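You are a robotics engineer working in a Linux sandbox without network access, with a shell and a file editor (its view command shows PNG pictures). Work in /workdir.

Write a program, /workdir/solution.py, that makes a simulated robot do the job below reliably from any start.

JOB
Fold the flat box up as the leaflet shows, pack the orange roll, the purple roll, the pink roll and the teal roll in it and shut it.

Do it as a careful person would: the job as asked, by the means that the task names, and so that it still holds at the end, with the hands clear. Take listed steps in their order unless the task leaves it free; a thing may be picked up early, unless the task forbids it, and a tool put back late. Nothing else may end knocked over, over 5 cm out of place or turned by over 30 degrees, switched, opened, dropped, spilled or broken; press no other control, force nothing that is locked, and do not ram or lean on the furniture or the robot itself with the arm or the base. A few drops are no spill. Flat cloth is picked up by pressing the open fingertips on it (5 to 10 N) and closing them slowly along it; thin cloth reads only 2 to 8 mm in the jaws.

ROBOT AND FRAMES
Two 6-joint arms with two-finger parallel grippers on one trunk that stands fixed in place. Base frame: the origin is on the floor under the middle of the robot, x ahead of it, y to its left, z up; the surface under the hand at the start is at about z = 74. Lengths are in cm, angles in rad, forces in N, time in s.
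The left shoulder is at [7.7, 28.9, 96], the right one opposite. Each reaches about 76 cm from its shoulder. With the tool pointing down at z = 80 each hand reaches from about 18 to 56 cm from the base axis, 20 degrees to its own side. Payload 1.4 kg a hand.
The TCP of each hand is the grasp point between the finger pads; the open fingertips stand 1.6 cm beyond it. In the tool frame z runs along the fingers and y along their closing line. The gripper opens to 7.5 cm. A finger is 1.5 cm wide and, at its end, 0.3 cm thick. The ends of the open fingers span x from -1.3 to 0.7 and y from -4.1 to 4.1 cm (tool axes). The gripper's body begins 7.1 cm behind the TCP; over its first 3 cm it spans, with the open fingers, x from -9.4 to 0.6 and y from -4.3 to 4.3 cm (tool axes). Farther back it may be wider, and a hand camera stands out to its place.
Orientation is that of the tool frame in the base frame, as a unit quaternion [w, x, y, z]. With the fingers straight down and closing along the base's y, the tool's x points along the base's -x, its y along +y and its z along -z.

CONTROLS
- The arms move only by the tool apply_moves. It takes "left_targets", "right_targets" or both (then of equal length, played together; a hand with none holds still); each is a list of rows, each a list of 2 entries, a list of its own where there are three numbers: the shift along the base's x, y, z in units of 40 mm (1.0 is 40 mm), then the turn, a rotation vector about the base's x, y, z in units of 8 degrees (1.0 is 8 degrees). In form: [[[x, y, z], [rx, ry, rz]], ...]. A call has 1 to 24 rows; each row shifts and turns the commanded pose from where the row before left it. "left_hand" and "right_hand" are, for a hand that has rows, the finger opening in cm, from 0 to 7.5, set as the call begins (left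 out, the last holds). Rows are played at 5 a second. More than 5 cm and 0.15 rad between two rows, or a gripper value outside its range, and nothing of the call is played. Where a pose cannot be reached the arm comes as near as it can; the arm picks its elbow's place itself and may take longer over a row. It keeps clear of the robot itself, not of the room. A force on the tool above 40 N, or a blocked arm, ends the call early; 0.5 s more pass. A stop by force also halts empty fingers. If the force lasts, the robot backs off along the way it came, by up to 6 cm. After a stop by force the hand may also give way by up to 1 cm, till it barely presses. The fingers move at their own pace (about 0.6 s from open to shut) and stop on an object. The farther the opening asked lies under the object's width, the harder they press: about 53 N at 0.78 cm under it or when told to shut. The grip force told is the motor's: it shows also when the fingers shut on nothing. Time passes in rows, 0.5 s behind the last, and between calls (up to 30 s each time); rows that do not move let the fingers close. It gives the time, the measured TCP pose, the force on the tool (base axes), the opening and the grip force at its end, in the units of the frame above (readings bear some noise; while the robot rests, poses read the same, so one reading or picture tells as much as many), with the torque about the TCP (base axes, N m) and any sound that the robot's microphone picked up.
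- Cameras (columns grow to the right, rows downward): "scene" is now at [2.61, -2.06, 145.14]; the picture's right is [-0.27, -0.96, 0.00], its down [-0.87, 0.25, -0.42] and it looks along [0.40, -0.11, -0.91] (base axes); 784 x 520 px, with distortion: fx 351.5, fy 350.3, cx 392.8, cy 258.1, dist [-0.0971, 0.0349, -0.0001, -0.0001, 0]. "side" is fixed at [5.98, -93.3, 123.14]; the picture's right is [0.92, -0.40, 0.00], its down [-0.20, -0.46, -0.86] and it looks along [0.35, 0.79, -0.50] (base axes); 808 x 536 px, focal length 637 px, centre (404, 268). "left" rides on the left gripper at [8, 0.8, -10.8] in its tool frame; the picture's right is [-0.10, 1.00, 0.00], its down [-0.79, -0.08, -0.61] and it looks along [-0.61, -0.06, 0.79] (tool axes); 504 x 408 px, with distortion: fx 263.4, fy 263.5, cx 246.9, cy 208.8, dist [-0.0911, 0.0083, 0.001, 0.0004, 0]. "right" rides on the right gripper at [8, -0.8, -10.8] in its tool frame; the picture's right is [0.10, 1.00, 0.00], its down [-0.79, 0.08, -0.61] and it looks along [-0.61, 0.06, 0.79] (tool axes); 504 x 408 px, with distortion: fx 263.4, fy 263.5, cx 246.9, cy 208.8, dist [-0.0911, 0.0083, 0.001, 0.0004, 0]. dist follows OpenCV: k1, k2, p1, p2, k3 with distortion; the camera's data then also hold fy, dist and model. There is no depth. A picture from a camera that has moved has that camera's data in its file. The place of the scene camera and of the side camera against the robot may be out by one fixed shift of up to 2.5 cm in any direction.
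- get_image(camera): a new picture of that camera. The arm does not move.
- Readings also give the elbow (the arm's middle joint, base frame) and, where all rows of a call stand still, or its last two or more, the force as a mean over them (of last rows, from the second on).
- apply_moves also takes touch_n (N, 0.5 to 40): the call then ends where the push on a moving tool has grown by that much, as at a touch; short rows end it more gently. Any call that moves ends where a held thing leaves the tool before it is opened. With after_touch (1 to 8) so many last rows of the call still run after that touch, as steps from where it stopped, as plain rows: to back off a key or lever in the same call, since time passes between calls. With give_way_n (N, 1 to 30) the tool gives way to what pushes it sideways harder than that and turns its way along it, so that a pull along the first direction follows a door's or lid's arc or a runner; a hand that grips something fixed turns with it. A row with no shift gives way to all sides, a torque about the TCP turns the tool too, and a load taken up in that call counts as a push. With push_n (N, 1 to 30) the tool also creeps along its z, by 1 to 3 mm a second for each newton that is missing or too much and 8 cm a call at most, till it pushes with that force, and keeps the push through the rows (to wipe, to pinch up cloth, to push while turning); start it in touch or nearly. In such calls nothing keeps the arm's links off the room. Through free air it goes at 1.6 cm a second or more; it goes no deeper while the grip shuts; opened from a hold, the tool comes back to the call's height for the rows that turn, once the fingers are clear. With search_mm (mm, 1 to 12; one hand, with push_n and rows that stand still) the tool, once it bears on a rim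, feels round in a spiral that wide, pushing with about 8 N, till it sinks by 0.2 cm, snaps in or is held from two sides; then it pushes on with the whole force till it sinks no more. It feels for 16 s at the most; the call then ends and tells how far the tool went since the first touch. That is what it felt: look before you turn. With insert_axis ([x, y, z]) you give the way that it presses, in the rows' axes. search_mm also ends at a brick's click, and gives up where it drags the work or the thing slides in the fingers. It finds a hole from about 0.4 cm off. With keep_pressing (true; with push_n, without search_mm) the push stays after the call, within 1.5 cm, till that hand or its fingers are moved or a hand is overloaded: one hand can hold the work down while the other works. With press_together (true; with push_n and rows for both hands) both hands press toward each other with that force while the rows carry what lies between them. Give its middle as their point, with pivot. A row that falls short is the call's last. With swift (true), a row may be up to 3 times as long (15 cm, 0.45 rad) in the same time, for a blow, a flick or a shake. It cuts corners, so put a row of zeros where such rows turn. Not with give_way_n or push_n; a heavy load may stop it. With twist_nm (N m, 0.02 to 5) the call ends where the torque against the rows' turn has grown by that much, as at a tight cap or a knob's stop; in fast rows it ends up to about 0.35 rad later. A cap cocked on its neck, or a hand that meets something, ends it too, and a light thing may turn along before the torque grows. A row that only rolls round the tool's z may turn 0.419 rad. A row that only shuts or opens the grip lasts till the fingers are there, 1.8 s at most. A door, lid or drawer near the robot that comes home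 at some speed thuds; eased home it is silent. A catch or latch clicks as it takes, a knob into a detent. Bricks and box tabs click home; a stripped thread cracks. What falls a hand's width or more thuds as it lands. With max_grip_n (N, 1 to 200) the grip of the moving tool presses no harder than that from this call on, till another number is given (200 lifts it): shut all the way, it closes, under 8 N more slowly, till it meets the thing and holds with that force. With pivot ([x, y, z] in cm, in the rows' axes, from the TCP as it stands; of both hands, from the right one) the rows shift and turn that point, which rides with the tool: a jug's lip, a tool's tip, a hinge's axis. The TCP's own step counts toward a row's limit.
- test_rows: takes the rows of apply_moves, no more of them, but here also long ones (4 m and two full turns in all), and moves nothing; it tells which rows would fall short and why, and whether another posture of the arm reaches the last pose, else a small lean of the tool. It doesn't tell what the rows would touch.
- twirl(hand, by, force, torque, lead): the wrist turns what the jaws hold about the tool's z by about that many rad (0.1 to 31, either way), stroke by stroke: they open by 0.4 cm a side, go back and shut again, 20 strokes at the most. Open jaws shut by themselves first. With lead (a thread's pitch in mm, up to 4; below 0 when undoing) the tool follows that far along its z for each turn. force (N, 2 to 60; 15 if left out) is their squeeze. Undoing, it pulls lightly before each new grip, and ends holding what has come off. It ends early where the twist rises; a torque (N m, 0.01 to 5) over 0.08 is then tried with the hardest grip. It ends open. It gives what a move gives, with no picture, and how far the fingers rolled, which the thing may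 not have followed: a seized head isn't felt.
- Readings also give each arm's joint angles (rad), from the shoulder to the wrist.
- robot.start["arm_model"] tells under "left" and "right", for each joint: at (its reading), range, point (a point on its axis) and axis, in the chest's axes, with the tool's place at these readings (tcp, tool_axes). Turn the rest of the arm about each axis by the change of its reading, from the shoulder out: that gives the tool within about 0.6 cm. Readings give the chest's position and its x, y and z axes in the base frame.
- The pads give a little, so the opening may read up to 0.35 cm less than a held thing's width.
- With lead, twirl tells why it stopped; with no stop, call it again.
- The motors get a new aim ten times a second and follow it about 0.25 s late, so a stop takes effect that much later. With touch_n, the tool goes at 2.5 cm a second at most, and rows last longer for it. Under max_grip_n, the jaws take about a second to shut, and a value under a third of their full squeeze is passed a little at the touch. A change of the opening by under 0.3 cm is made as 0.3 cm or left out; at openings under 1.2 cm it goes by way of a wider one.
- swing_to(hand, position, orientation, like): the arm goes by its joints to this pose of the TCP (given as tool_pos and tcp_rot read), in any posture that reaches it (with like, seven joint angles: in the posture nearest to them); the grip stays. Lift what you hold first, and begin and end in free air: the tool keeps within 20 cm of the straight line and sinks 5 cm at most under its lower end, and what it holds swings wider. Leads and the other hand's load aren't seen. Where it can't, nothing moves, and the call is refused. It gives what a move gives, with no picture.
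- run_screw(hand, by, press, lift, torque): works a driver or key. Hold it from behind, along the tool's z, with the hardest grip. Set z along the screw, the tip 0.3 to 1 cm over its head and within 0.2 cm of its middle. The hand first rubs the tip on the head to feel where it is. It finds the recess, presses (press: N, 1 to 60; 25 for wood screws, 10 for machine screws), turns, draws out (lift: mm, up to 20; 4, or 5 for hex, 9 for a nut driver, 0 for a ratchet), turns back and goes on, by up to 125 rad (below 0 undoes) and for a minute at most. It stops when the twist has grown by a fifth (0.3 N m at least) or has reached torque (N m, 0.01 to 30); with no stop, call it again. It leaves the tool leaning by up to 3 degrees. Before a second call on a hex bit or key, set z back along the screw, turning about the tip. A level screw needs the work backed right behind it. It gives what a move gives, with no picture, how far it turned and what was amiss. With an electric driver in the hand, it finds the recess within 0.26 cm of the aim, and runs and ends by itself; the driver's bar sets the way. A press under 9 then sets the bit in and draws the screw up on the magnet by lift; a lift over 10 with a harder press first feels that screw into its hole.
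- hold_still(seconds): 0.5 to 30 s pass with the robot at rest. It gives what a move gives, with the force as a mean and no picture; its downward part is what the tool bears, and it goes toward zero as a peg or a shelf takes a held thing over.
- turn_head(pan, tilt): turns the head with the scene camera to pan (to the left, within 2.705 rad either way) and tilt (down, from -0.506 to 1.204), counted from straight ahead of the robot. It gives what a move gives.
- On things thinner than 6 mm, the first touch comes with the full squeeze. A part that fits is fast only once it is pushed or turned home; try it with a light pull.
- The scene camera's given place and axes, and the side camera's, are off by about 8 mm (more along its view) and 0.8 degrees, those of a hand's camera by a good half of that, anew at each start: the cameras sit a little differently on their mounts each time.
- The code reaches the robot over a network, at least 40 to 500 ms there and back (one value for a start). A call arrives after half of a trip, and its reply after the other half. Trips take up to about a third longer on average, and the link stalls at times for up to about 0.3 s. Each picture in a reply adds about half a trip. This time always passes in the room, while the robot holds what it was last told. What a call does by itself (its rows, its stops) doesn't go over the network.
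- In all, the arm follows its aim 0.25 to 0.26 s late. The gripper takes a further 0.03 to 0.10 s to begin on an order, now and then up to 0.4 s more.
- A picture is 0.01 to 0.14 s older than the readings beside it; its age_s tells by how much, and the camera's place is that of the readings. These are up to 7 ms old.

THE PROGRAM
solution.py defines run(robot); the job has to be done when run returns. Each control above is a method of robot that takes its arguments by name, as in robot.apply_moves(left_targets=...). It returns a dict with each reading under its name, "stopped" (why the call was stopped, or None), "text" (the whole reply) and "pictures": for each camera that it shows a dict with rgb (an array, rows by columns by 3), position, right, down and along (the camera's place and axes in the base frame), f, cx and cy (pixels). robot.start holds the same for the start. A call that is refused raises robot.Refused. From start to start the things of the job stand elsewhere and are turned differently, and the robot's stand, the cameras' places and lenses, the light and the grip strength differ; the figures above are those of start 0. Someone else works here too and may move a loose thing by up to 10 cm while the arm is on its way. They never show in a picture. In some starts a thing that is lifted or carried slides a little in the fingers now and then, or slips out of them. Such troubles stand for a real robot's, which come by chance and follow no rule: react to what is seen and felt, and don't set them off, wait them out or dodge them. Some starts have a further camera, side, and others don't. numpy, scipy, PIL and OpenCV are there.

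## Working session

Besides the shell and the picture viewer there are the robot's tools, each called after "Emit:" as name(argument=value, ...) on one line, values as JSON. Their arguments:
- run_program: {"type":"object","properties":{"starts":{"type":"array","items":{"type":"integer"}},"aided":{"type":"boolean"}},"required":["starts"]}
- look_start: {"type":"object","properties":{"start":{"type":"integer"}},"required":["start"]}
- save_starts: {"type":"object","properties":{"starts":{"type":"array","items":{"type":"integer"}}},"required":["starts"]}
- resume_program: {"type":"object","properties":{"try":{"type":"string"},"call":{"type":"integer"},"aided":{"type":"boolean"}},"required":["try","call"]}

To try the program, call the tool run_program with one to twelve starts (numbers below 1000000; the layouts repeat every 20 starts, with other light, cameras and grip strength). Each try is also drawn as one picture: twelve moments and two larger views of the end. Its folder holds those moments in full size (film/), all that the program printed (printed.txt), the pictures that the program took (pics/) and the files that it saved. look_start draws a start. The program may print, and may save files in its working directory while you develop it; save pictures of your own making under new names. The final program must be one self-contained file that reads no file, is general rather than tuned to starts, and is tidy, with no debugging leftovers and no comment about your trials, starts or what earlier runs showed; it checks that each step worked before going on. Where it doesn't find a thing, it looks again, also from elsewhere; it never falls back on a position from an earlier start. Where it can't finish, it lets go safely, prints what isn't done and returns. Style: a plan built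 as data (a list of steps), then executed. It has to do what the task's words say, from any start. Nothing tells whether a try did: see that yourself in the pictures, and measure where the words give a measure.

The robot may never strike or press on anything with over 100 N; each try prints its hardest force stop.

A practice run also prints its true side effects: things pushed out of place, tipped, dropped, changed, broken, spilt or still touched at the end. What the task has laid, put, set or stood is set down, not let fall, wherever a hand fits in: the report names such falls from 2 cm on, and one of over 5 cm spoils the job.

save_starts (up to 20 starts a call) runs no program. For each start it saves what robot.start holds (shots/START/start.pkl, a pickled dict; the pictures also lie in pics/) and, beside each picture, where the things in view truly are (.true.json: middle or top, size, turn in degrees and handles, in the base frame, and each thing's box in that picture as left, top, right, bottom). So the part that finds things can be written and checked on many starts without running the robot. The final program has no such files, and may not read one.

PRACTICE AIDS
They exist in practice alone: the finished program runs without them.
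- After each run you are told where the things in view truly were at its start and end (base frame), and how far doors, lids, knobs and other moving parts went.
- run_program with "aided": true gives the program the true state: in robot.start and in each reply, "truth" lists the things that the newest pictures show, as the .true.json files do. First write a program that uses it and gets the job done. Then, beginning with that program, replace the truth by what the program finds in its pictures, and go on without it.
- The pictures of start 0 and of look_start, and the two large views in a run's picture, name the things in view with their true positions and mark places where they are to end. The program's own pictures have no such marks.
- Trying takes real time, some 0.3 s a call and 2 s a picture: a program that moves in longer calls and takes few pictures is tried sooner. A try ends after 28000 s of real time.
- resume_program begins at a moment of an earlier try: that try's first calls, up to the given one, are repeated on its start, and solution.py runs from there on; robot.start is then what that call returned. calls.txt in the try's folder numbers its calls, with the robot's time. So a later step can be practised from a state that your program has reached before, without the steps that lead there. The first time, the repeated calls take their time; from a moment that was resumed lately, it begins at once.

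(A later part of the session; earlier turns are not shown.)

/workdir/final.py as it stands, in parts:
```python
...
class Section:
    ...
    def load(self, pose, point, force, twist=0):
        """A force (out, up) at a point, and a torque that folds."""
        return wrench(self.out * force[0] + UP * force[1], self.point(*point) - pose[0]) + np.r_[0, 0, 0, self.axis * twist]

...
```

```bash
cd /workdir && cat src/e_roll.py src/d_fold.py
```

```text
# ---------------------------------------------------------------- folding a panel off the table

SLIDES = 62              # above this slant between a panel and a pad, its edge slides
PRESS, INWARD = 22, 3    # how the thumb bears on the card, N
OVERTURNING = vec(-5, -17)      # the same, while it pushes a steep panel over
PINCHED = 14             # from this angle on, an edge is high enough to be pinched
CREASE_YIELD = 1.25      # N cm for each cm of crease
CREASE_LENGTH = {name: 3.5 if "ear" in name else 15 if "wing" in name else 14.4 if name == "flap" else 16 for name in NAMES}
WIDTH = {"far side": 3.92, "near side": 3.92, "front wall": 3.89, "wall top": .68, "inner wall": 3.71,
         "back wall": 3.92, "lid": 16.27, "flap": 3.1, "far wing": 3.1, "near wing": 3.1}


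def springs_back_to(angle):
    return np.maximum(.6 * (angle - 13), 0)


def crease_torque(name, angle, rest):
    return CREASE_YIELD * CREASE_LENGTH[name] * np.clip((angle - rest) / (15 + rest / 1.5), -1, 1)


def heading(degrees):
    return vec(cos(degrees), sin(degrees))


def cross(a, b):
    return a[0] * b[1] - a[1] * b[0]


class Section:
    """A hand in a cut across a chain of panels. Points are (out, up) from the first crease, which lies on the table."""

    def __init__(self, robot, arm, chain, along, lean, flip):
        self.robot, self.arm, self.chain = robot, arm, chain
        self.along, self.lean, self.flip = along, lean, flip
        self.widths = np.array([WIDTH[name] for name in chain])
        self.aim()

    def aim(self):
        middle, self.axis = self.robot.box.crease(self.chain[0])
        self.axis = unit(self.axis * [1, 1, 0])
        self.middle, self.out = middle + self.axis * self.along, np.cross(UP, self.axis)
        self.rests = np.array([self.robot.box.angles[name] for name in self.chain])

    def point(self, out, up):
        return self.middle + self.out * out + UP * up

    def pose(self, point, roll, side=0, back=0):
        """The hand with its fingertips' line through point, which lies side cm outward of the jaws' middle."""
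        R = tool(self.out, roll, self.lean, self.flip)
        corner = .55 * np.sign(self.lean * self.flip)
        return placed(self.point(*(point + back * heading(roll + 90))), R, (corner, self.flip * side, TIP))

    def thumbed(self, roll, opening, thumb, back=0):
        return self.pose(thumb, roll, -opening / 2, back)

    def bear(self, roll, opening, thumb, force, twist=0, **options):
        """Roll the hand about the thumb, which exerts a force on the card."""
        goal = self.thumbed(roll, opening, thumb)
        self.robot.move(self.arm, goal, load=self.load(goal, thumb, force, twist), **options)

    def load(self, pose, point, force, twist=0):
        """A force (out, up) at a point, and a torque that folds."""
        return wrench(self.out * force[0] + UP * force[1], self.point(*point) - pose[0]) + np.r_[0, 0, 0, self.axis * twist]

    def bent(self, total):
        """The creases' angles with the last panel at this angle: they share alike until the first one yields."""
        shares = np.full(len(self.chain), min((total - self.rests.sum()) / len(self.chain), 14.0))
        return self.rests + np.r_[total - self.rests.sum() - shares[1:].sum(), shares[1:]]

    def left_by(self, total):
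        """The angles that the creases keep once the last panel has been at this angle."""
        return np.maximum(self.rests, springs_back_to(self.bent(total)))

    def corners(self, angles):
        slopes = np.cumsum(angles)
        return np.cumsum(np.c_[np.r_[0, self.widths * cos(slopes)], np.r_[0, self.widths * sin(slopes)]], 0)

    def edge(self, angles):
        """The outer rim of the last panel's edge."""
        return self.corners(angles)[-1] + HALF * heading(sum(angles) - 90)

    def total_at(self, height):
        """The last panel's angle when its edge is at this height."""
        totals = np.arange(0, 91, 5.)
        return np.interp(height, [self.edge(self.bent(total))[1] for total in totals], totals)

    def grip(self, total, inset, depth, steepest=90):
        """The roll, the opening and the thumb's place that hold the panel at an angle; None if there are none.

        The thumb stands inset from the crease. The edge sticks depth up the other pad until the panel slants
        enough to let it slide.
        """
        roll, way, deep = 0, heading(total), np.interp(total, (115, 140), (.38, .28)) * self.widths.sum()

        def roll_for(depth):
            roll = np.degrees(np.arctan2(*edge[::-1]) - np.arcsin(min(1, depth / np.linalg.norm(edge))))
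            return roll if total - roll < 90 else np.degrees(np.arctan2(*(edge - depth * way)[::-1]))

        for _ in range(2):
            thumb = vec(-inset, HALF + .28 * sin(np.clip(roll, 0, steepest)))
            edge = self.edge(self.bent(total)) - thumb
            roll = roll_for(np.interp(total - roll_for(depth), (SLIDES, SLIDES + 25), (depth, deep)))
        locked, roll = roll > steepest > total - SLIDES, min(roll, steepest)
        opening = edge @ heading(roll) if total - roll < 90 else cross(edge, way) / sin(total - roll)
        return None if locked or opening < 1.3 or edge @ heading(roll) < .45 else (roll, opening, thumb)

    def pinch(self, angles, roll, depth, back=0):
        """With the edge depth up the outer pad and the inner fingertip on the panel: the pose and the opening."""
        slant = min(sum(angles) - roll, 90)
        opening = (depth * cos(slant) + 2 * HALF) / sin(slant)
        return self.pose(self.edge(angles), roll, opening / 2, back - depth), opening

    def bending(self, pose, angles, press):
        """The load that bends the creases while it keeps the first one on the table."""
        return self.load(pose, (0, 0), (0, -press), crease_torque(self.chain[0], angles[0], self.rests[0]))

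    def room(self, poses, opening, press=5, also=()):
        """For each pose how well the arm takes it; negative if it does not."""
        q = joints_of(self.arm, poses)
        touching = [PANELS[self.chain[0]][0]] + family(self.chain[0]) + list(also)
        room = np.minimum(self.arm.margin(q) * 10 - .5, 3 * (self.middle[0] - self.robot.brink))
        reached = room > 0
        if reached.any():
            room[reached] = np.minimum(room[reached], self.robot.clearance(self.arm, q[reached], opening, None, touching, False, press) - .3)
        return room


def sections(robot, chain, leans=range(-30, 31, 10)):
    return [Section(robot, arm, chain, along, lean, flip)
            for arm in robot.arms.values() for along in (0, -1.5, 1.5, -3, 3) for lean in leans for flip in (1, -1)]


def first_grip(cut):
    """How far behind the crease the thumb can stand, and how far up the other pad the edge then lies."""
    width, rest = cut.widths.sum(), cut.rests.sum()
    share, opening = (.38, WIDE - .5) if rest < 50 else (.6, 6.6)
    depth = np.clip(cut.edge(cut.rests)[1], 0, share * width)
    return next(d for d in np.arange(width + 1.5, 0, -.05) if cut.grip(rest, d, depth)[1] < opening), depth


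def over_thumb(cut, roll, opening, thumb, height):
    """The hand above its place; at a raised panel it keeps further out, so that the outer finger clears the edge."""
    return lifted(cut.thumbed(roll, opening, thumb + vec(min(cut.edge(cut.rests)[1] / 2, 1, -thumb[0] / 3), 0)), height)


def plan_thumb(robot, chain):
    """The hand and its place that fold a chain best. A panel that lies nearly flat only rises with an upright hand."""
    flat = sum(robot.box.angles[name] for name in chain) < 9
    cuts = sections(robot, chain, (0,) if flat else (0, -10, 10, -20, 20))
    inset, depth = first_grip(cuts[0])
    first, opening, thumb = cuts[0].grip(cuts[0].rests.sum(), inset, depth)
    rolls = np.r_[first, np.arange(38, first, -5.)[::-1]]

    def rate(cut):
        poses = [over_thumb(cut, first, opening, thumb, 7)] + [cut.thumbed(roll, opening, thumb) for roll in rolls]
        rooms = np.minimum.accumulate(cut.room(poses, WIDE, PRESS))[1:]
        cut.steepest, room = rolls[rooms > 0].max(initial=0), rooms[rolls >= 20][0]
        if room <= 0:
            return 0
        if cut.rests.sum() < 40:
            strain = max(cut.arm.lead(cut.arm.joints(*poses[1]), wrench(-PRESS * UP)) - 8.3, 0)
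        else:
            rolled = cut.thumbed(min(27, cut.steepest), opening, thumb)
            strain = max(cut.arm.lead(cut.arm.joints(*rolled), cut.load(rolled, thumb, OVERTURNING)) - 10, 0) / 2
        return max(.05, min(room, 1.5) / 4 + cut.steepest / 45 - abs(cut.lean) / 150 - abs(cut.along) / 70 - strain / 3)

    return best_of(cuts, rate)


def plant_thumb(robot, chain, press=PRESS, inset=np.inf):
    """Press one finger on the card, at most inset behind a crease, with the other on the table at the panel's edge."""
    cut = planned(robot, plan_thumb, chain)
    arm, (farthest, depth) = cut.arm, first_grip(cut)
    inset = min(inset, farthest)
    roll, opening, thumb = cut.grip(cut.rests.sum(), inset, depth)
    roll, wide = roll - 1, min(opening + .6, WIDE)
    note("thumb", chain, arm.name, cut.along, cut.lean, cut.flip, cut.steepest, f"rest {cut.rests.sum():.0f} inset {inset:.1f} depth {depth:.1f}")
    robot.make_way(arm, [over_thumb(cut, roll, wide, thumb, 7), cut.thumbed(cut.steepest, opening, thumb)])
    robot.travel(arm, over_thumb(cut, roll, wide, thumb, 7), WIDE)
    robot.look(arm.name)
    cut.aim()
    if depth > 1:
        robot.move(arm, over_thumb(cut, roll, wide, thumb, 4.5), step=1, wait=1)
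        robot.settle(arm, .35, 2)
    robot.move(arm, over_thumb(cut, roll, wide, thumb, 1.4), lifted(cut.thumbed(roll, wide, thumb), 1.2), step=1, grip=wide, wait=1)
    robot.settle(arm, .25)
    cut.middle += UP * robot.land(arm, cut.thumbed(roll, wide, thumb))
    cut.bear(roll, opening, thumb, (0, -2), grip=opening - .2, squeeze=20, wait=3)
    for share in (.5, 1):
        cut.bear(roll, opening, thumb, share * vec(-INWARD, -press), wait=3)
    return cut, inset, depth


def lift_thumb(robot, cut, inset, roll, reached, opening):
    for press in (.5 * PRESS, 1):
        cut.bear(np.clip(roll, 8, 25), opening, vec(-inset, 2 * HALF), (0, -press), swing=7, grip=opening, squeeze=20, wait=2)
    robot.rise(cut.arm)
    robot.box = robot.box.folded(dict(zip(cut.chain, cut.left_by(reached))))


def fold(robot, chain, squeeze, inset):
    """With the thumb planted, the other finger carries a panel's edge up by friction, until one of them slips."""
    press, squash = max(PRESS, squeeze + 3), .012 * squeeze
    cut, inset, depth = plant_thumb(robot, chain, press, inset)
    arm, reached = cut.arm, cut.rests.sum()
    roll, opening, thumb = cut.grip(reached, inset, depth)
    robot.move(arm, load=arm.load, grip=opening - 2.5, squeeze=squeeze, wait=4)
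    T0(cut, roll, squeeze)
    inset += np.clip(arm.opening + squash - opening, -.8, .3)
    for total in np.arange(reached + 7, 85, 7):
        grip = cut.grip(total, max(inset, .1), depth, cut.steepest)
        if not grip or cut.left_by(reached).sum() > PINCHED + 5:
            break
        roll, opening, thumb = grip
        try:
            cut.bear(roll, opening, thumb, (-INWARD, -press if roll < 10 else -PRESS), 25, swing=4.5)
        except Stopped:
            break
        slipped = max(opening - squash - arm.opening, 0) / cos(roll)
        T1(cut, roll, total, slipped)
        if arm.squeeze < 1.2 or slipped > 1:
            break
        reached = max(reached, min(total, cut.total_at(2 * HALF + arm.opening * sin(roll))))
        inset -= slipped
        cut.middle -= cut.out * slipped
    if cut.rests.sum() >= 2:       # a raised edge always gains a little
        reached = max(reached, next(total for total in range(90) if cut.left_by(total).sum() > cut.rests.sum() + 1.4))
    lift_thumb(robot, cut, inset, roll, reached, arm.opening + .6)
    T2(cut, reached)


def flatten(robot, chain, most):
    """Push a steep panel over to the angle most: with the thumb planted, the other fingertip pushes its face."""
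    cut, inset, depth = plant_thumb(robot, chain, -OVERTURNING[1])
    arm, reached, roll = cut.arm, cut.rests.sum(), 0
    for total in np.linspace(reached, most, 9)[1:]:
        grip = cut.grip(total, inset, depth, cut.steepest)
        if not grip:
            break
        roll, opening, thumb = grip
        try:
            force = np.interp(total, (115, 140), (-2, OVERTURNING[0])), OVERTURNING[1]
            twist = np.interp(total, (125, 150), (10, -15))
            cut.bear(roll, opening, thumb, force, twist, swing=4.5, grip=opening - .25, squeeze=20, wait=1)
        except Stopped:
            break
        trace(f"total {total:.0f} roll {roll:.0f} opening {opening:.2f} wider {arm.opening + .25 - opening:.2f} inset {inset:.2f}")
        reached = total
    lift_thumb(robot, cut, inset, roll, reached, WIDE)
    return arm


def take_edge(robot, cut, roll, depth, closed, press):
    """Straddle a raised edge and shut the jaws on it, while the panel rises to the angles closed."""
    arm = cut.arm
    robot.travel(arm, cut.pinch(cut.rests, roll, depth, depth + 5)[0], 6)
    robot.look(arm.name)
    cut.aim()
    pose, opening = cut.pinch(cut.rests, roll, depth)
    robot.move(arm, cut.pinch(cut.rests, roll, depth, depth + 1)[0], step=1, grip=opening + 1.2, wait=1)
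    robot.settle(arm, .25)
    if cut.edge(cut.rests)[1] - depth * cos(roll) < .4:
        cut.middle += UP * robot.land(arm, pose)
    else:
        robot.move(arm, pose, step=.4, wait=2)
    for share in (1 / 3, 2 / 3, 1):
        cut.middle += UP * .1
        angles = cut.rests + (closed - cut.rests) * share
        pose, opening = cut.pinch(angles, roll, depth)
        robot.move(arm, pose, load=cut.bending(pose, angles, press), grip=opening * (opening > 1.2), squeeze=200, step=.6, wait=2)
    if not arm.pinches():
        if cut.rests.sum() < 40:
            robot.box = robot.box.folded(dict.fromkeys(cut.chain, 2 / len(cut.chain)))
        raise Failed(f"the fingers missed the {cut.chain[-1]}")


def steer(robot, cut, start, end, depth, press, wait=0):
    """Bend a pinched panel's chain from one set of angles toward another, as far as the arm reaches. Returns the angles reached."""
    def pose(angles):
        return cut.pinch(angles, sum(angles) - 90, depth)[0]

    count = max(1, int(np.ceil(max(np.abs(np.cumsum(end - start)).max() / 20, np.linalg.norm(cut.edge(end) - cut.edge(start)) / 5))))
    stages = [angles for angles in np.linspace(start, end, 4 * count + 1)[1:] if cut.arm.margin(cut.arm.joints(*pose(angles)), 0) > 0]
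    for i in range(0, len(stages), 4):
        start = stages[i:i + 4][-1]
        robot.move(cut.arm, *map(pose, stages[i:i + 4]), swing=9, step=3, load=cut.bending(pose(start), start, press),
                   wait=wait * (i + 4 >= len(stages)))
        cut.rests = np.maximum(cut.rests, springs_back_to(start))
    return start


def pinch_depth(cut, roll):
    """How far up the outer pad a raised edge can be taken."""
    return min(2.2, (cut.edge(cut.rests)[1] + HALF) / cos(roll), (cut.widths[-1] - .6) * sin(cut.rests.sum() - roll))


def plan_curl(robot, chain):
    rolls = np.arange(-25, 76, 5.)

    def rate(cut):
        turning = cut.room([cut.pinch(cut.bent(90 + roll), roll, 2)[0] for roll in rolls], 1)
        entering = cut.room([cut.pinch(cut.rests, roll, pinch_depth(cut, roll), back)[0] for roll in rolls[:6] for back in (0, 6)], 6)
        starts = np.flatnonzero(np.minimum(turning[:6], entering.reshape(-1, 2).min(1)) > 0)
        if not len(starts):
            return 0
        first = starts[np.abs(rolls[starts] - np.clip(cut.rests.sum() - 40, -25, 0)).argmin()]
        cut.rolls = rolls[first], rolls[first + np.argmax(np.r_[turning[first:], -1] < 0) - 1]
        return (cut.rolls[1] - .4 * max(cut.rolls[0] - cut.rests.sum() + 40, 0) - abs(cut.lean) / 6 - abs(cut.along) / 3) / 35

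    return best_of(sections(robot, chain), rate)


def curl(robot, chain):
    """Pinch a raised panel and turn it over, so that it springs back to a steep angle."""
    cut = planned(robot, plan_curl, chain)
    arm, (first, last), press = cut.arm, cut.rolls, 5
    depth = pinch_depth(cut, first)
    note("curl", chain, arm.name, cut.along, cut.lean, cut.flip, first, last, round(depth, 1))
    closed, over = cut.bent(90 + first), cut.bent(90 + last)
    robot.make_way(arm, [cut.pinch(cut.bent(90 + roll), roll, depth, back)[0] for roll in (first, last / 2, last) for back in (0, 7)])
    take_edge(robot, cut, first, depth, closed, press)
    over = steer(robot, cut, closed, over, depth, press, wait=2)
    eased = steer(robot, cut, over, cut.bent(max(cut.rests.sum(), 90 + first)), depth, 1, wait=1)
    robot.move(arm, grip=3, wait=3)
    robot.move(arm, cut.pinch(eased, sum(eased) - 90, depth, depth + 4)[0], step=1.2, grip=4)
    robot.box = robot.box.folded(dict(zip(chain, cut.rests)))
    return arm


# ---------------------------------------------------------------- placing a hand

def tool(line, roll=0, lean=0, flip=1):
    """Fingers down and closing along the level way line. roll lifts the finger on that side,
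    lean swings the fingers to the left of line, and flip = -1 puts the camera on the other side."""
    y = line * flip
    return turn(np.cross(line, UP), roll) @ turn(line, lean) @ np.c_[np.cross(UP, y), y, -UP]


def placed(point, R, tip=(0, 0, TIP)):
    """The pose that brings a point of the tool to a point in the room."""
    return point - R @ np.asarray(tip, float), R


def lifted(pose, by):
    return pose[0] + UP * by, pose[1]


def carried(pose, before, after, name):
    """Where a pose gets to that rides on a panel."""
    k = NAMES.index(name)
    Q = after.turns[k] @ before.turns[k].T
    return after.shifts[k] + (pose[0] - before.shifts[k]) @ Q.T, Q @ pose[1]


def joints_of(arm, poses):
    return arm.joints(np.array([p for p, _ in poses]), np.array([R for _, R in poses]))


def merit(robot, arm, poses, opening=WIDE, **options):
    """How well the arm takes all these poses: negative if one is out of reach or not clear."""
    q = joints_of(arm, poses)
    margin = arm.margin(q).min()
    if margin < 0 or np.abs(np.diff(q[:, 5])).max(initial=0) > 2.5:
        return margin - 9
    return min(margin * 10 - .4, robot.clearance(arm, q, opening, **{"touching": NAMES, **options}).min())


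def best_of(options, rate):
    """The highest rating, and the option that has it. Plans are rated so that 1 is good and 0 is impossible."""
    return max(((rate(option), option) for option in options), key=lambda pair: pair[0], default=(0, None))
```

```bash
cd /workdir && ls runs | tail -14; ls runs/114_start72 | head -20; ls runs/114_start72/film; cat dg.sh; cat show.sh; grep -n "pack" runs/114_start72/notes.txt | head
```

```text
113_start57
113_start58
114_start60
114_start61
114_start62
114_start63
114_start65
114_start68
114_start70
114_start72
114_start74
114_start75
114_start76
114_start77
calls.txt
film
film.png
fit_0005.jpg
fit_0009.jpg
fit_0011.jpg
fit_0014.jpg
fit_0016.jpg
fit_0018.jpg
fit_0022.jpg
fit_0024.jpg
fit_0026.jpg
fit_0029.jpg
fit_0033.jpg
fit_0035.jpg
fit_0058.jpg
fit_0082.jpg
fit_0103.jpg
fit_0128.jpg
fit_0130.jpg
00_0s.png
01_91s.png
02_390s.png
03_760s.png
04_1431s.png
05_2157s.png
06_2612s.png
07_2743s.png
08_2938s.png
09_3070s.png
10_3234s.png
11_3300s.png
#!/bin/bash
# digest: dg.sh RUN_startN from_step to_step
sed -n "/^== $2 /,/^== $3 /p" /workdir/runs/$1/notes.txt | grep -v -E "^(thumb|KEY|TEXT)" | sed -E 's/^(FOLD [^|]*)\|.*/\1/; s/^FOLD ([a-z]+) [0-9>]+ est ([0-9]+) rest ([-0-9 ]+) (S[0-9]+) /F\2,\3,\4/; s/^curl .*(right|left)/curl/; s/^room \[[^]]*\]/room/; s/^slide.*/slide/; s/stopped in row//; s/; the comm.*//; s/ +/ /g; s/^(== [0-9]+) .* call/\1 call/; s/the box is not seen.*/UNSEEN/' | cut -c1-${W:-130} | tr '\n' ';' | sed 's/==/\n==/g'; echo
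#!/bin/bash
awk -v a=$2 -v b=$3 '$1!="#"{p=($1>=a && $1<=b)} p{print}' /workdir/runs/$1*/log.txt | sed -E 's/ T[-0-9,]+//g; s/stopped in row/row/; s/; the commanded.*//' | cut -c1-${W:-150}
133:== 15 pack the orange roll call 1121
134:pack orange right 7 255 90
136:== 16 pack the purple roll call 1148
137:pack purple right -7 45 90
```

```bash
cd /workdir && W=190 ./show.sh 114_start72 1148 1162; W=190 ./show.sh 114_start74 1165 1178; ls runs/114_start72/pics | grep -E "^11[45]" ; ls runs/114_start74/pics | grep -E "^11[67]"; grep -h "^pack" runs/114_start*/notes.txt | sort | uniq -c | sort -k3,3 -k4,4n | head -60
```

```text
1149 travel:931 R17 e-0.3,0.1,0.3 r-1,1,-1 F0,-1,1 o7.4g0 | 
1151 lower:860 R6 e-0.1,0.6,0.2 r0,0,0 F4,5,-2 o7.4g0 | 
1152 lower:860 R3 e-0.2,0.4,0.4 r-1,0,0 F2,2,0 o7.4g0 | 
1153 lower:860 R3 e-0.2,0.4,0.5 r0,0,0 F0,0,2 o7.4g0 | 
1154 lower:860 R3 e-0.3,0.4,0.5 r0,0,0 F0,1,2 o7.4g0 | 
1155 lower:860 R3 e-0.3,0.4,0.4 r0,0,0 F0,1,2 o7.4g0 | 
1156 lower:860 R3 e-0.4,0.4,0.5 r0,0,0 F-1,1,2 o7.4g0 | 
1157 carry:1854 R7 e-0.5,0.0,0.2 r-1,0,0 F-3,-2,3 o2.6g17 | 
# FAILED the fingers missed the purple roll
# 1157 failed B40,-12,-3 d0.3,-0.2,-0.1
1158 clear_hands:2267 R5 e-0.3,0.3,0.2 r0,0,0 F1,1,0 o3.5g0 | 
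1159 clear_hands:2270 R4 e0.3,0.4,0.4 r0,0,-1 F0,-1,-2 o3.5g0 | 
1160 rise:866 R5 e0.3,0.3,0.3 r0,0,-1 F0,-1,-2 o3.5g0 | 
1161 travel:931 R24 e18.8,17.7,-3.0 r17,2,6 F3,-1,3 o7.4g0 d26/0.32/0.74 | 
1162 travel:931 R18 e0.0,0.5,0.7 r0,0,0 F2,-1,2 o7.4g0 | 
1165 travel:931 R24 e9.4,-30.5,11.6 r5,1,-5 F-3,0,-1 o7.4g0 d35/0.13/0.77 | 
1166 travel:931 R19 e-0.2,0.0,0.0 r-1,1,1 F-3,-6,-1 o7.4g0 | 
1168 lower:860 R4 e0.2,0.5,-0.2 r0,1,1 F3,5,0 o7.4g0 | 
1169 lower:860 R3 e0.4,0.6,-0.1 r0,0,1 F3,6,-1 o7.4g0 | 
1170 lower:860 R3 e0.3,0.4,-0.3 r0,0,1 F4,5,-1 o7.4g0 | 
1171 lower:860 R3 e0.1,0.1,0.0 r0,1,1 F-2,-1,1 o7.4g0 | 
1172 lower:860 R3 e0.6,0.7,0.7 r0,0,1 F-3,-5,2 o7.4g0 | 
1173 lower:860 R4 e0.3,0.3,0.3 r0,1,1 F1,2,4 o7.4g0 | 
1174 carry:1854 R7 e0.6,0.6,0.1 r0,0,1 F0,0,5 o2.2g16 | 
# FAILED the fingers missed the teal roll
# 1174 failed B40,-11,-1 d0.3,1.2,1.2
1175 clear_hands:2267 R5 e0.6,0.7,0.2 r1,0,1 F0,0,0 o3.5g0 | 
1176 clear_hands:2270 R4 e0.7,0.1,0.0 r-1,0,0 F1,-1,-1 o3.5g0 | 
1177 rise:866 R5 e0.6,-0.2,-0.3 r0,0,0 F0,-1,-3 o3.5g0 | 
1178 travel:931 R24 e20.5,18.0,-4.3 r13,4,5 F4,0,0 o7.4g0 d27/0.29/0.81 | 
1160_right.json
1160_right.png
1170_right.json
1170_right.png
      1 pack orange left -35 0 60
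      1 pack orange left -35 120 60
      1 pack orange right -21 90 60
      1 pack orange right 7 255 90
      2 pack orange left -28 0 75
      2 pack orange right 0 45 75
      2 pack orange right 0 45 90
      1 pack pink left -28 0 0
      1 pack pink right 14 30 15
      6 pack pink left -28 0 345
      1 pack purple right -35 120 75
      1 pack purple right -7 135 105
      1 pack purple right -7 30 90
      1 pack purple right -7 45 90
      1 pack purple right 0 30 90
      1 pack purple right 0 45 105
      1 pack purple right 0 45 90
      1 pack purple right 0 75 90
      2 pack purple right -7 45 60
      1 pack teal left -28 0 30
      1 pack teal right -21 30 135
      1 pack teal right -21 75 135
      1 pack teal right -21 75 150
      1 pack teal right -21 90 135
      1 pack teal right -7 30 45
      2 pack teal right -21 45 135
```

```bash
cd /workdir && ls runs/114_start72/pics | tail -30 | tr '\n' ' '; echo; sed -n 1150,1172p runs/114_start72/calls.txt | cut -c1-200; ls runs/114_start74/pics | tail -40 | tr '\n' ' '; cat mont.py; cat devbot.py | head -80
```

```text
744_left.json 744_left.png 746_left.json 746_left.png 800_scene.json 800_scene.png 803_right.json 803_right.png 823_scene.json 823_scene.png 825_right.json 825_right.png 846_right.json 846_right.png 868_right.json 868_right.png 893_right.json 893_right.png 919_right.json 919_right.png 922_right.json 922_right.png 950_right.json 950_right.png 956_right.json 956_right.png 980_right.json 980_right.png 984_right.json 984_right.png 
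1150 2480.1 s get_image
1151 2482.5 s apply_moves
1152 2484.0 s apply_moves
1153 2485.5 s apply_moves
1154 2487.0 s apply_moves
1155 2488.4 s apply_moves
1156 2489.9 s apply_moves
1157 2495.4 s apply_moves
1158 2497.9 s apply_moves
1159 2499.6 s apply_moves
1160 2501.6 s apply_moves
1161 2507.5 s apply_moves
1162 2511.9 s apply_moves
1163 2513.6 s apply_moves
1164 2515.0 s turn_head
1165 2515.4 s get_image
1166 2547.1 s turn_head
1167 2547.5 s get_image
1168 2579.4 s turn_head
1169 2579.8 s get_image
1170 2611.5 s turn_head
1171 2611.9 s get_image
1172 2643.6 s apply_moves
643_right.json 643_right.png 656_left.json 656_left.png 708_left.json 708_left.png 710_left.json 710_left.png 759_scene.json 759_scene.png 762_right.json 762_right.png 787_scene.json 787_scene.png 789_right.json 789_right.png 806_right.json 806_right.png 831_right.json 831_right.png 858_right.json 858_right.png 882_right.json 882_right.png 885_right.json 885_right.png 918_right.json 918_right.png 921_right.json 921_right.png 948_right.json 948_right.png 952_right.json 952_right.png 973_right.json 973_right.png 977_right.json 977_right.png 997_right.json 997_right.png import cv2,numpy as np,glob,sys
# usage: mont.py glob [cols] [crop x0,y0,x1,y1|-] [scale] [idx list]
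fs=sorted(glob.glob(sys.argv[1])); cols=int(sys.argv[2]) if len(sys.argv)>2 else 4
if len(sys.argv)>5: fs=eval('fs'+sys.argv[5]) if sys.argv[5][0]=='[' else [fs[int(i)] for i in sys.argv[5].split(',')]
ims=[]
for f in fs:
    im=cv2.imread(f)
    if len(sys.argv)>3 and sys.argv[3]!='-':
        x0,y0,x1,y1=map(int,sys.argv[3].split(','));im=im[y0:y1,x0:x1]
    s=float(sys.argv[4]) if len(sys.argv)>4 else 1
    im=cv2.resize(im,None,fx=s,fy=s,interpolation=cv2.INTER_CUBIC if s>=1 else cv2.INTER_AREA)
    cv2.putText(im,f.split('/')[-1][:-4],(3,14),0,.5,(0,255,255),1);ims.append(im)
H=max(i.shape[0] for i in ims);W=max(i.shape[1] for i in ims)
ims=[cv2.copyMakeBorder(i,0,H-i.shape[0],0,W-i.shape[1],0) for i in ims]
ims+=[ims[0]*0]*(-len(ims)%cols)
cv2.imwrite('v/m.png',np.vstack([np.hstack(ims[k:k+cols]) for k in range(0,len(ims),cols)]))

# ======== dev harness
import pickle,glob,sys,traceback
np.set_printoptions(precision=2,suppress=True,linewidth=200)
TRUE={'left side':'far side','right side':'near side','left front ear':'far front ear','right front ear':'near front ear','left back ear':'far back ear','right back ear':'near back ear','left lid wing':'far wing','right lid wing':'near wing','lid flap':'flap'}
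class Api:
    def __init__(s,r): s.r=r; s.start=r.start; s.T={}; s.n=0; s.t=r.start['time_s']; s.see(r.start); s.ex=None; s.keys=set()
    def see(s,o):
        s.fresh=set()
        for t in o.get('truth') or []:
            n=t['name'].replace('flat box ',''); n=TRUE.get(n,n); s.T[n]=t; s.fresh.add(n)
    def __getattr__(s,name):
        if name=='Refused': return s.r.Refused
        def f(**k):
            s.k=k; o=getattr(s.r,name)(**k); s.n+=1; s.see(o); s.t=o.get('time_s',s.t); s.o=o
            if o.get('stopped'): note('STOP',s.n,o['stopped'][:110])
            ex=[l for l in o['text'].split('\n') if l.split(':')[0] not in o and l.strip()] if name=='apply_moves' else s.ex
            if ex and ex!=s.ex: note('TEXT',s.n,[l[:200] for l in ex[:3]])
            s.ex=ex
            for key in o:
                if key not in s.start and key not in('stopped','text','truth','heard','taken') and 'stop' not in key and 'mean' not in key and 'allow' not in key and (key not in s.keys or 'reach' in key): s.keys.add(key); note('KEY',s.n,key,str(o[key])[:200])
            if o.get('heard'): note('HEARD',s.n,o['heard'])
            return o
        return f
HIST={}
def save(r,tag=''):
    st=dict(arms={h:{k:v for k,v in a.__dict__.items() if k!='first_view'} for h,a in r.arms.items()},box=r.box and (r.box.place,r.box.angles),rest={k:v for k,v in r.__dict__.items() if k not in('api','arms','box','seen','bracing','carrying')},bracing=r.bracing and r.bracing.name,n=r.api.n,T=r.api.T)
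    HIST[r.api.t]=pickle.dumps(st); pickle.dump(HIST,open('state.pkl','wb'))
def boot(robot):
    if robot.start['time_s']==0: r=Robot(Api(robot))
    else:
        r=Robot.__new__(Robot); r.api=Api(robot); r.arms={h:Arm.__new__(Arm) for h in HANDS}
        H=min((pickle.load(open(f,'rb')) for f in glob.glob(f'/workdir/runs/{RESUME}*/state.pkl')),key=lambda H:min(abs(t-robot.start['time_s']) for t in H)); HIST.update({t:v for t,v in H.items() if t<=robot.start['time_s']+.7})
        st=pickle.loads(HIST[max(HIST)]); assert abs(max(HIST)-robot.start['time_s'])<1.5,(max(HIST),robot.start['time_s'])
        for h,a in st['arms'].items(): r.arms[h].__dict__.update({'unsure':False,'first_view':View(pickle.load(open('/workdir/shots/0/start.pkl','rb'))['pictures'][h]),**a})
        r.clicks=0; r.carrying=None; r.brink=25; r.wary=0; r.box=st['box'] and Box(*st['box']); r.__dict__.update(st['rest']); r.bracing=r.arms.get(st.get('bracing')); r.api.n=st['n']; r.api.T={**st['T'],**r.api.T}
    globals()["CUR"]=r; return r
def truebox(r):
    T=r.api.T; b=T['flat box']
    return Box([*b['centre'][:2],(b['yaw']+360)%360-180],{n:T[n]['now'] if n in T else 0. for n in NAMES[1:]})
def say(r,tag,arm=None,parts=(),extra=''):
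    T=r.api.T; out=f'{r.api.n} {tag}:'
    if arm:
        p,R=arm.now; g=arm.pose(arm.goal)
        out+=f' dp{((p-g[0])@r.box.R).round(1)} dr{(np.degrees(rotation_vector(R@g[1].T))@r.box.R).round(0)} F{(arm.felt[:3]@r.box.R).round(0)} o{arm.opening:.2f} g{arm.squeeze:.0f}'
    out+=' | '+' '.join(f"{n}={T[n]['now']:.0f}{'' if n in r.api.fresh else '*'}/{r.box.angles[n]:.0f}" for n in parts if n in T)
    if 'flat box' in T: b=truebox(r); out+=f" B{b.place[:2]}{b.place[2]:.0f}/{r.box.place.round(1)}"
    print(out,extra)
def looked(r,camera,fit,tries):
    if globals().get('MOCK'): return
    trace('look',camera,f'{fit.agree}/{fit.count}',V(fit.change[:3]),V(np.degrees(fit.change[3:])),[round(t[0]) for t in tries]); snap(r,fit)
    if 'flat box' in r.api.T:
        d={k:v for k,v in fit.view.__dict__.items() if k not in('brown','light','rgb')}
        pickle.dump((d,fit.box.place,fit.box.angles,truebox(r).angles,r.api.fresh),open(f'look_{r.api.n:04d}.pkl','wb'))
SAID={}
def check(r,tag):
    if 'flat box' in r.api.T and r.box and not globals().get('MOCK'):
        t=truebox(r); now={n:f'{t.angles[n]:.0f}/{r.box.angles[n]:.0f}' for n in SHORT}
        ch=[n for n in SHORT if np.abs(np.array([t.angles[n],r.box.angles[n]])-SAID.get(n,0)).max()>2.5]; SAID.update({n:np.array([t.angles[n],r.box.angles[n]]) for n in ch})
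        note(r.api.n,tag,*(SHORT[n]+now[n] for n in ch),'B'+V(t.place,0),'d'+V(t.place-r.box.place))
    else: note(r.api.n,tag,r.box and V(r.box.place,0))
SHORT={'far side':'fs','near side':'ns','far front ear':'ffe','near front ear':'nfe','far back ear':'fbe','near back ear':'nbe','front wall':'fw','wall top':'wt','inner wall':'iw','back wall':'bw','lid':'lid','far wing':'fwg','near wing':'nwg','flap':'flap'}
_take=Robot.take; LAST={}
def V(v,d=1): return ','.join(f'{x:.{d}f}'.replace('-0.0','0.0') if d else str(int(round(x))) for x in v)
def take(r,reply):
    _take(r,reply); api=r.api; fr=[f for f in traceback.extract_stack()[:-1] if f.name not in('play','move','<module>')][-1]
    out=f'{api.n} {fr.name}:{fr.lineno}'; B=r.box.R if r.box else np.eye(3)
    for h,a in r.arms.items():
        if h+'_targets' in api.k or api.k.get('hand')==h:
            p,R=a.now; g=a.pose(a.goal)
            out+=f' {h[0].upper()}{len(api.k.get(h+"_targets",[]))} e{V((p+TIP*R[:,2]-g[0]-TIP*g[1][:,2])@B)} r{V(np.degrees(rotation_vector(R@g[1].T))@B,0)} F{V(a.felt[:3]@B,0)} T{V(a.felt[3:]@B,0)} o{a.opening:.1f}g{a.squeeze:.0f}'
            d=np.linalg.norm(a.told[0]-a.reading[0])
            if d>6: out+=f' d{d:.0f}/{np.linalg.norm(rotation_vector(a.told[1]@a.reading[1].T)):.2f}/{np.abs(a.joints(*a.told)-a.joints(*a.reading)).max():.2f}'
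    ch=[n for n in SHORT if n in api.T and abs(api.T[n]['now']-LAST.get(n,0))>.9]; LAST.update({n:api.T[n]['now'] for n in ch})
    out+=' | '+' '.join(f'{SHORT[n]}{LAST[n]:.0f}' for n in ch)
    if 'flat box' in api.T:
        b=np.r_[truebox(r).place,api.T['flat box']['centre'][2]-74.1]
        if np.abs((b-LAST.get('b',0))*[1,1,.3,1.5]).max()>.25: out+=' B'+V(b[:3+(b[3]>.15)]); LAST['b']=b
    open('log.txt','a').write(out+'\n'); return reply
Robot.take=take
```

```bash
cd /workdir && ls runs/114_start72/pics | grep -E "^1[0-9]{3}" | grep png | tr '\n' ' '; echo; ls runs/114_start74/pics | grep -E "^1[0-9]{3}"| grep png | tr '\n' ' '; ls runs/114_start72 | grep -v -E "^(fit|look)"; tail -5 runs/114_start72/printed.txt
```

```text
1008_right.png 1031_right.png 1053_right.png 1055_right.png 1083_right.png 1085_right.png 1108_right.png 1127_right.png 1162_right.png 1189_right.png 1194_right.png 1205_right.png 1216_right.png 1218_right.png 1233_scene.png 1235_scene.png 1237_scene.png 1239_scene.png 1243_scene.png 1245_scene.png 1247_scene.png 1249_scene.png 1253_scene.png 1255_scene.png 1257_scene.png 1259_scene.png 1263_scene.png 1265_scene.png 1267_scene.png 1269_scene.png 1273_scene.png 1275_scene.png 1277_scene.png 1279_scene.png 1283_scene.png 1285_scene.png 1287_scene.png 1289_scene.png 
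1021_right.png 1043_right.png 1045_right.png 1070_right.png 1074_right.png 1096_right.png 1130_right.png 1155_right.png 1160_right.png 1170_right.png 1181_right.png 1183_right.png 1193_right.png 1205_right.png 1209_left.png 1219_left.png 1230_left.png 1235_right.png 1250_scene.png 1252_scene.png 1254_scene.png 1256_scene.png 1260_scene.png 1262_scene.png 1264_scene.png 1266_scene.png 1270_scene.png 1272_scene.png 1274_scene.png 1276_scene.png 1280_scene.png 1282_scene.png 1284_scene.png 1286_scene.png 1290_scene.png 1292_scene.png 1294_scene.png 1296_scene.png 1300_scene.png 1302_scene.png 1304_scene.png 1306_scene.png calls.txt
film
film.png
log.txt
notes.txt
pics
printed.txt
solution.py
state.pkl
Trying to pack the purple roll: the purple roll cannot be seen
Trying to pack the purple roll: the purple roll cannot be seen
Trying to pack the purple roll: the purple roll cannot be seen
Trying to pack the purple roll: the purple roll cannot be seen
Not done from step 16 pack the purple roll
```

```bash
cd /workdir && python3 - <<'E'
import cv2,numpy as np
fs=['runs/114_start72/pics/1216_right.png','runs/114_start72/pics/1218_right.png','runs/114_start74/pics/1235_right.png']
a=[cv2.imread(f) for f in fs]
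s=[cv2.imread('runs/114_start72/pics/1233_scene.png'),cv2.imread('runs/114_start74/pics/1250_scene.png')]
top=np.hstack(a); bot=np.hstack([x[:,14:770] for x in s])
cv2.imwrite('v/m.png',np.vstack([top,bot]))
E
```

```text
(no output)
```

View /workdir/v/m.png

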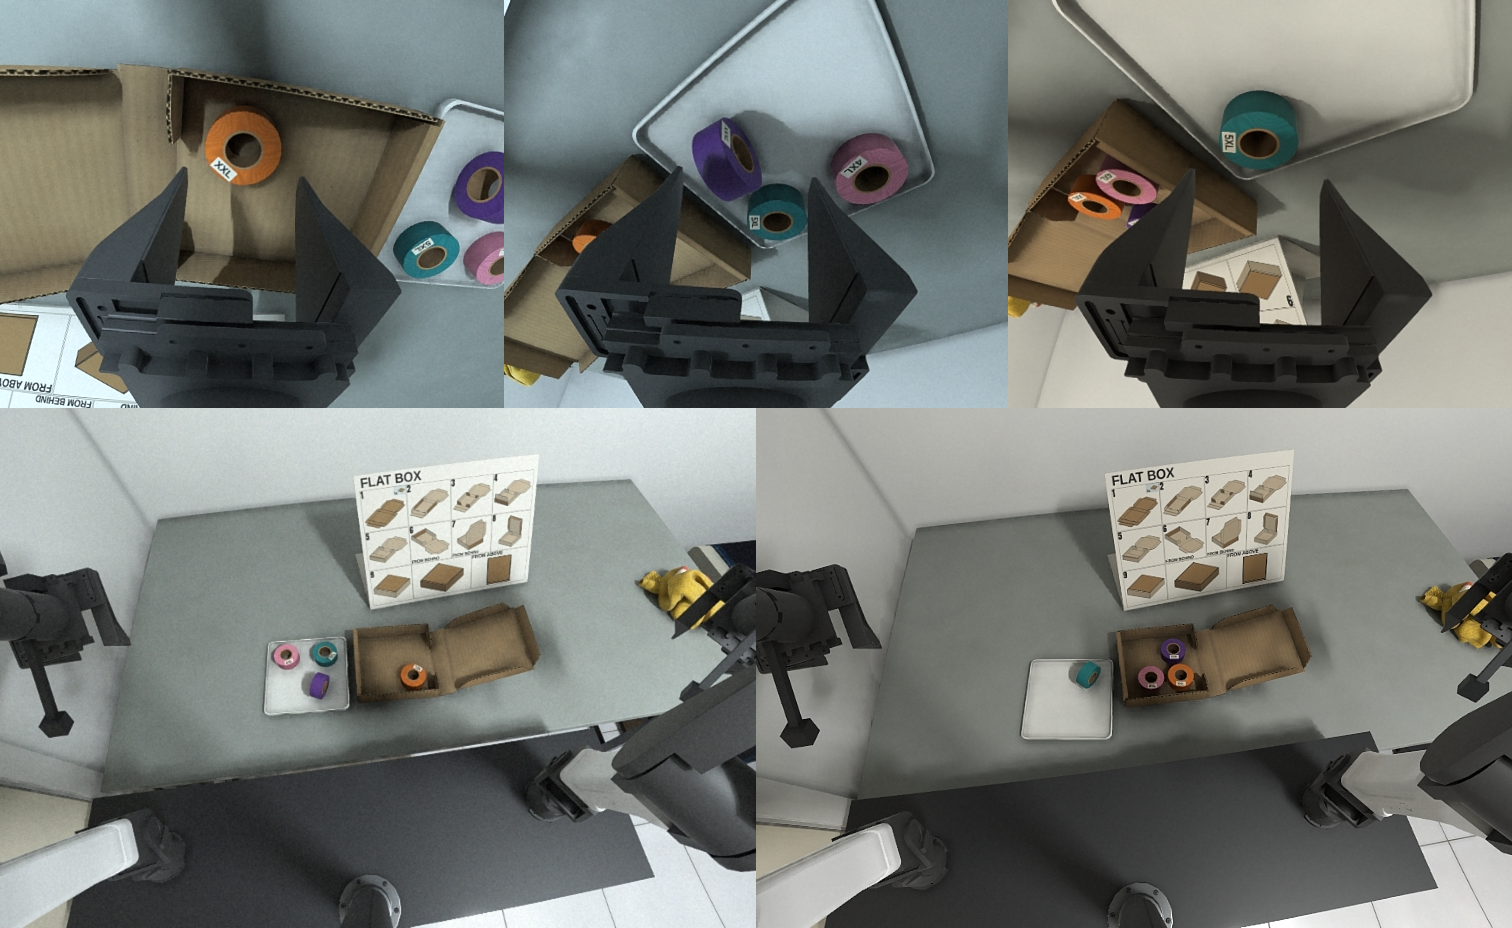

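```bash
cd /workdir && ls runs/114_start72/pics | grep png | grep scene | sort -n | tr '\n' ' '; echo; ls runs/114_start74/pics | grep png | grep scene | sort -n| tr '\n' ' '; echo; for s in $(seq 0 19); do python3 - <<E
import json,glob
f=glob.glob('shots/$s/pics/*scene.true.json')+glob.glob('shots/$s/*scene.true.json')
T=json.load(open(f[0]))
T=T if isinstance(T,list) else T.get('things',T)
print($s,[(t['name'],round(t.get('centre',t.get('top'))[2],1)) for t in T if 'roll' in t['name']])
E
done
```

```text
000_scene.png 007_scene.png 026_scene.png 041_scene.png 046_scene.png 800_scene.png 823_scene.png 1233_scene.png 1235_scene.png 1237_scene.png 1239_scene.png 1243_scene.png 1245_scene.png 1247_scene.png 1249_scene.png 1253_scene.png 1255_scene.png 1257_scene.png 1259_scene.png 1263_scene.png 1265_scene.png 1267_scene.png 1269_scene.png 1273_scene.png 1275_scene.png 1277_scene.png 1279_scene.png 1283_scene.png 1285_scene.png 1287_scene.png 1289_scene.png 
000_scene.png 007_scene.png 027_scene.png 042_scene.png 046_scene.png 759_scene.png 787_scene.png 1250_scene.png 1252_scene.png 1254_scene.png 1256_scene.png 1260_scene.png 1262_scene.png 1264_scene.png 1266_scene.png 1270_scene.png 1272_scene.png 1274_scene.png 1276_scene.png 1280_scene.png 1282_scene.png 1284_scene.png 1286_scene.png 1290_scene.png 1292_scene.png 1294_scene.png 1296_scene.png 1300_scene.png 1302_scene.png 1304_scene.png 1306_scene.png 
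0 [('orange roll', 75.5), ('purple roll', 75.5), ('pink roll', 75.5), ('teal roll', 75.5), ('label roll tray', 74.6)]
1 [('orange roll', 75.5), ('purple roll', 75.5), ('pink roll', 75.5), ('teal roll', 75.5)]
2 [('orange roll', 75.5), ('purple roll', 75.5), ('pink roll', 75.5), ('teal roll', 75.5), ('label roll tray', 74.6)]
3 [('orange roll', 75.5), ('purple roll', 75.5), ('pink roll', 75.5), ('teal roll', 75.5), ('label roll tray', 74.6)]
4 [('orange roll', 75.5), ('purple roll', 75.5), ('pink roll', 75.5), ('teal roll', 75.5), ('label roll tray', 74.6)]
5 [('orange roll', 75.5), ('purple roll', 75.5), ('pink roll', 75.5), ('teal roll', 75.5), ('label roll tray', 74.6)]
6 [('orange roll', 75.5), ('purple roll', 75.5), ('pink roll', 75.5), ('teal roll', 75.5), ('label roll tray', 74.6)]
7 [('orange roll', 75.5), ('purple roll', 75.5), ('pink roll', 75.5), ('teal roll', 75.5), ('label roll tray', 74.6)]
8 [('orange roll', 75.5), ('purple roll', 75.5), ('pink roll', 75.5), ('teal roll', 75.5)]
9 [('orange roll', 75.5), ('purple roll', 75.5), ('pink roll', 75.5), ('teal roll', 75.5), ('label roll tray', 74.6)]
10 [('orange roll', 75.5), ('purple roll', 75.5), ('pink roll', 75.5), ('teal roll', 75.5), ('label roll tray', 74.6)]
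11 [('orange roll', 75.5), ('purple roll', 75.5), ('pink roll', 75.5), ('teal roll', 75.5), ('label roll tray', 74.6)]
12 [('orange roll', 75.5), ('purple roll', 75.5), ('pink roll', 75.5), ('teal roll', 75.5), ('label roll tray', 74.6)]
13 [('orange roll', 75.5), ('purple roll', 75.5), ('pink roll', 75.5), ('teal roll', 75.5)]
14 [('orange roll', 75.5), ('purple roll', 75.5), ('pink roll', 75.5), ('teal roll', 75.5), ('label roll tray', 74.6)]
15 [('orange roll', 75.5), ('purple roll', 75.5), ('pink roll', 75.5), ('teal roll', 75.5), ('label roll tray', 74.6)]
16 [('orange roll', 75.5), ('purple roll', 75.5), ('pink roll', 75.5), ('teal roll', 75.5)]
17 [('orange roll', 75.5), ('purple roll', 75.5), ('pink roll', 75.5), ('teal roll', 75.5)]
18 [('orange roll', 75.5), ('purple roll', 75.5), ('pink roll', 75.5), ('teal roll', 75.5), ('label roll tray', 74.6)]
19 [('orange roll', 75.5), ('purple roll', 75.5), ('pink roll', 75.5), ('teal roll', 75.5), ('label roll tray', 74.6)]
```

```bash
cd /workdir && python3 - <<'E'
import cv2,numpy as np,glob
rows=[]
for s,ids,crop in ((72,['046','800','823','1233'],None),(74,['046','759','787','1250'],None)):
    row=[]
    for i in ids:
        im=cv2.imread(f'runs/114_start{s}/pics/{i}_scene.png')[170:390,200:520]
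        im=cv2.resize(im,None,fx=1.2,fy=1.2); cv2.putText(im,f'{s} {i}',(3,14),0,.5,(0,0,255),1); row.append(im)
    rows.append(np.hstack(row))
cv2.imwrite('v/m.png',np.vstack(rows))
E
grep -n "^==" runs/114_start72/notes.txt | tr '\n' ';'; grep -n "^==" runs/114_start74/notes.txt | tr '\n' ';'
```

```text
1:== 0 find the blank, the rolls and the leaflet call 0;3:== 1 measure the right arm call 5;6:== 2 measure the left arm call 18;9:== 3 measure again where the things are call 29;11:== 4 fold the far side up call 33;29:== 5 fold the near side up call 180;47:== 6 fold the far back ear in call 327;51:== 7 fold the far front ear in call 353;55:== 8 fold the near front ear in call 385;59:== 9 fold the near back ear in call 417;62:== 10 fold the front wall up call 432;87:== 11 roll the inner wall in and lock its tabs call 684;94:== 12 fold the far wing in call 762;108:== 13 fold the near wing in call 887;122:== 14 fold the flap in and the back wall up call 1017;133:== 15 pack the orange roll call 1121;136:== 16 pack the purple roll call 1148;1:== 0 find the blank, the rolls and the leaflet call 0;3:== 1 measure the right arm call 5;6:== 2 measure the left arm call 19;9:== 3 measure again where the things are call 30;11:== 4 fold the far side up call 34;28:== 5 fold the near side up call 182;43:== 6 fold the far back ear in call 303;49:== 7 fold the far front ear in call 358;53:== 8 fold the near front ear in call 388;57:== 9 fold the near back ear in call 415;61:== 10 fold the front wall up call 443;83:== 11 roll the inner wall in and lock its tabs call 651;91:== 12 fold the far wing in call 727;108:== 13 fold the near wing in call 885;122:== 14 fold the flap in and the back wall up call 1005;131:== 15 pack the orange roll call 1088;134:== 16 pack the purple roll call 1114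;137:== 17 pack the pink roll call 1137;140:== 18 pack the teal roll call 1162;
```

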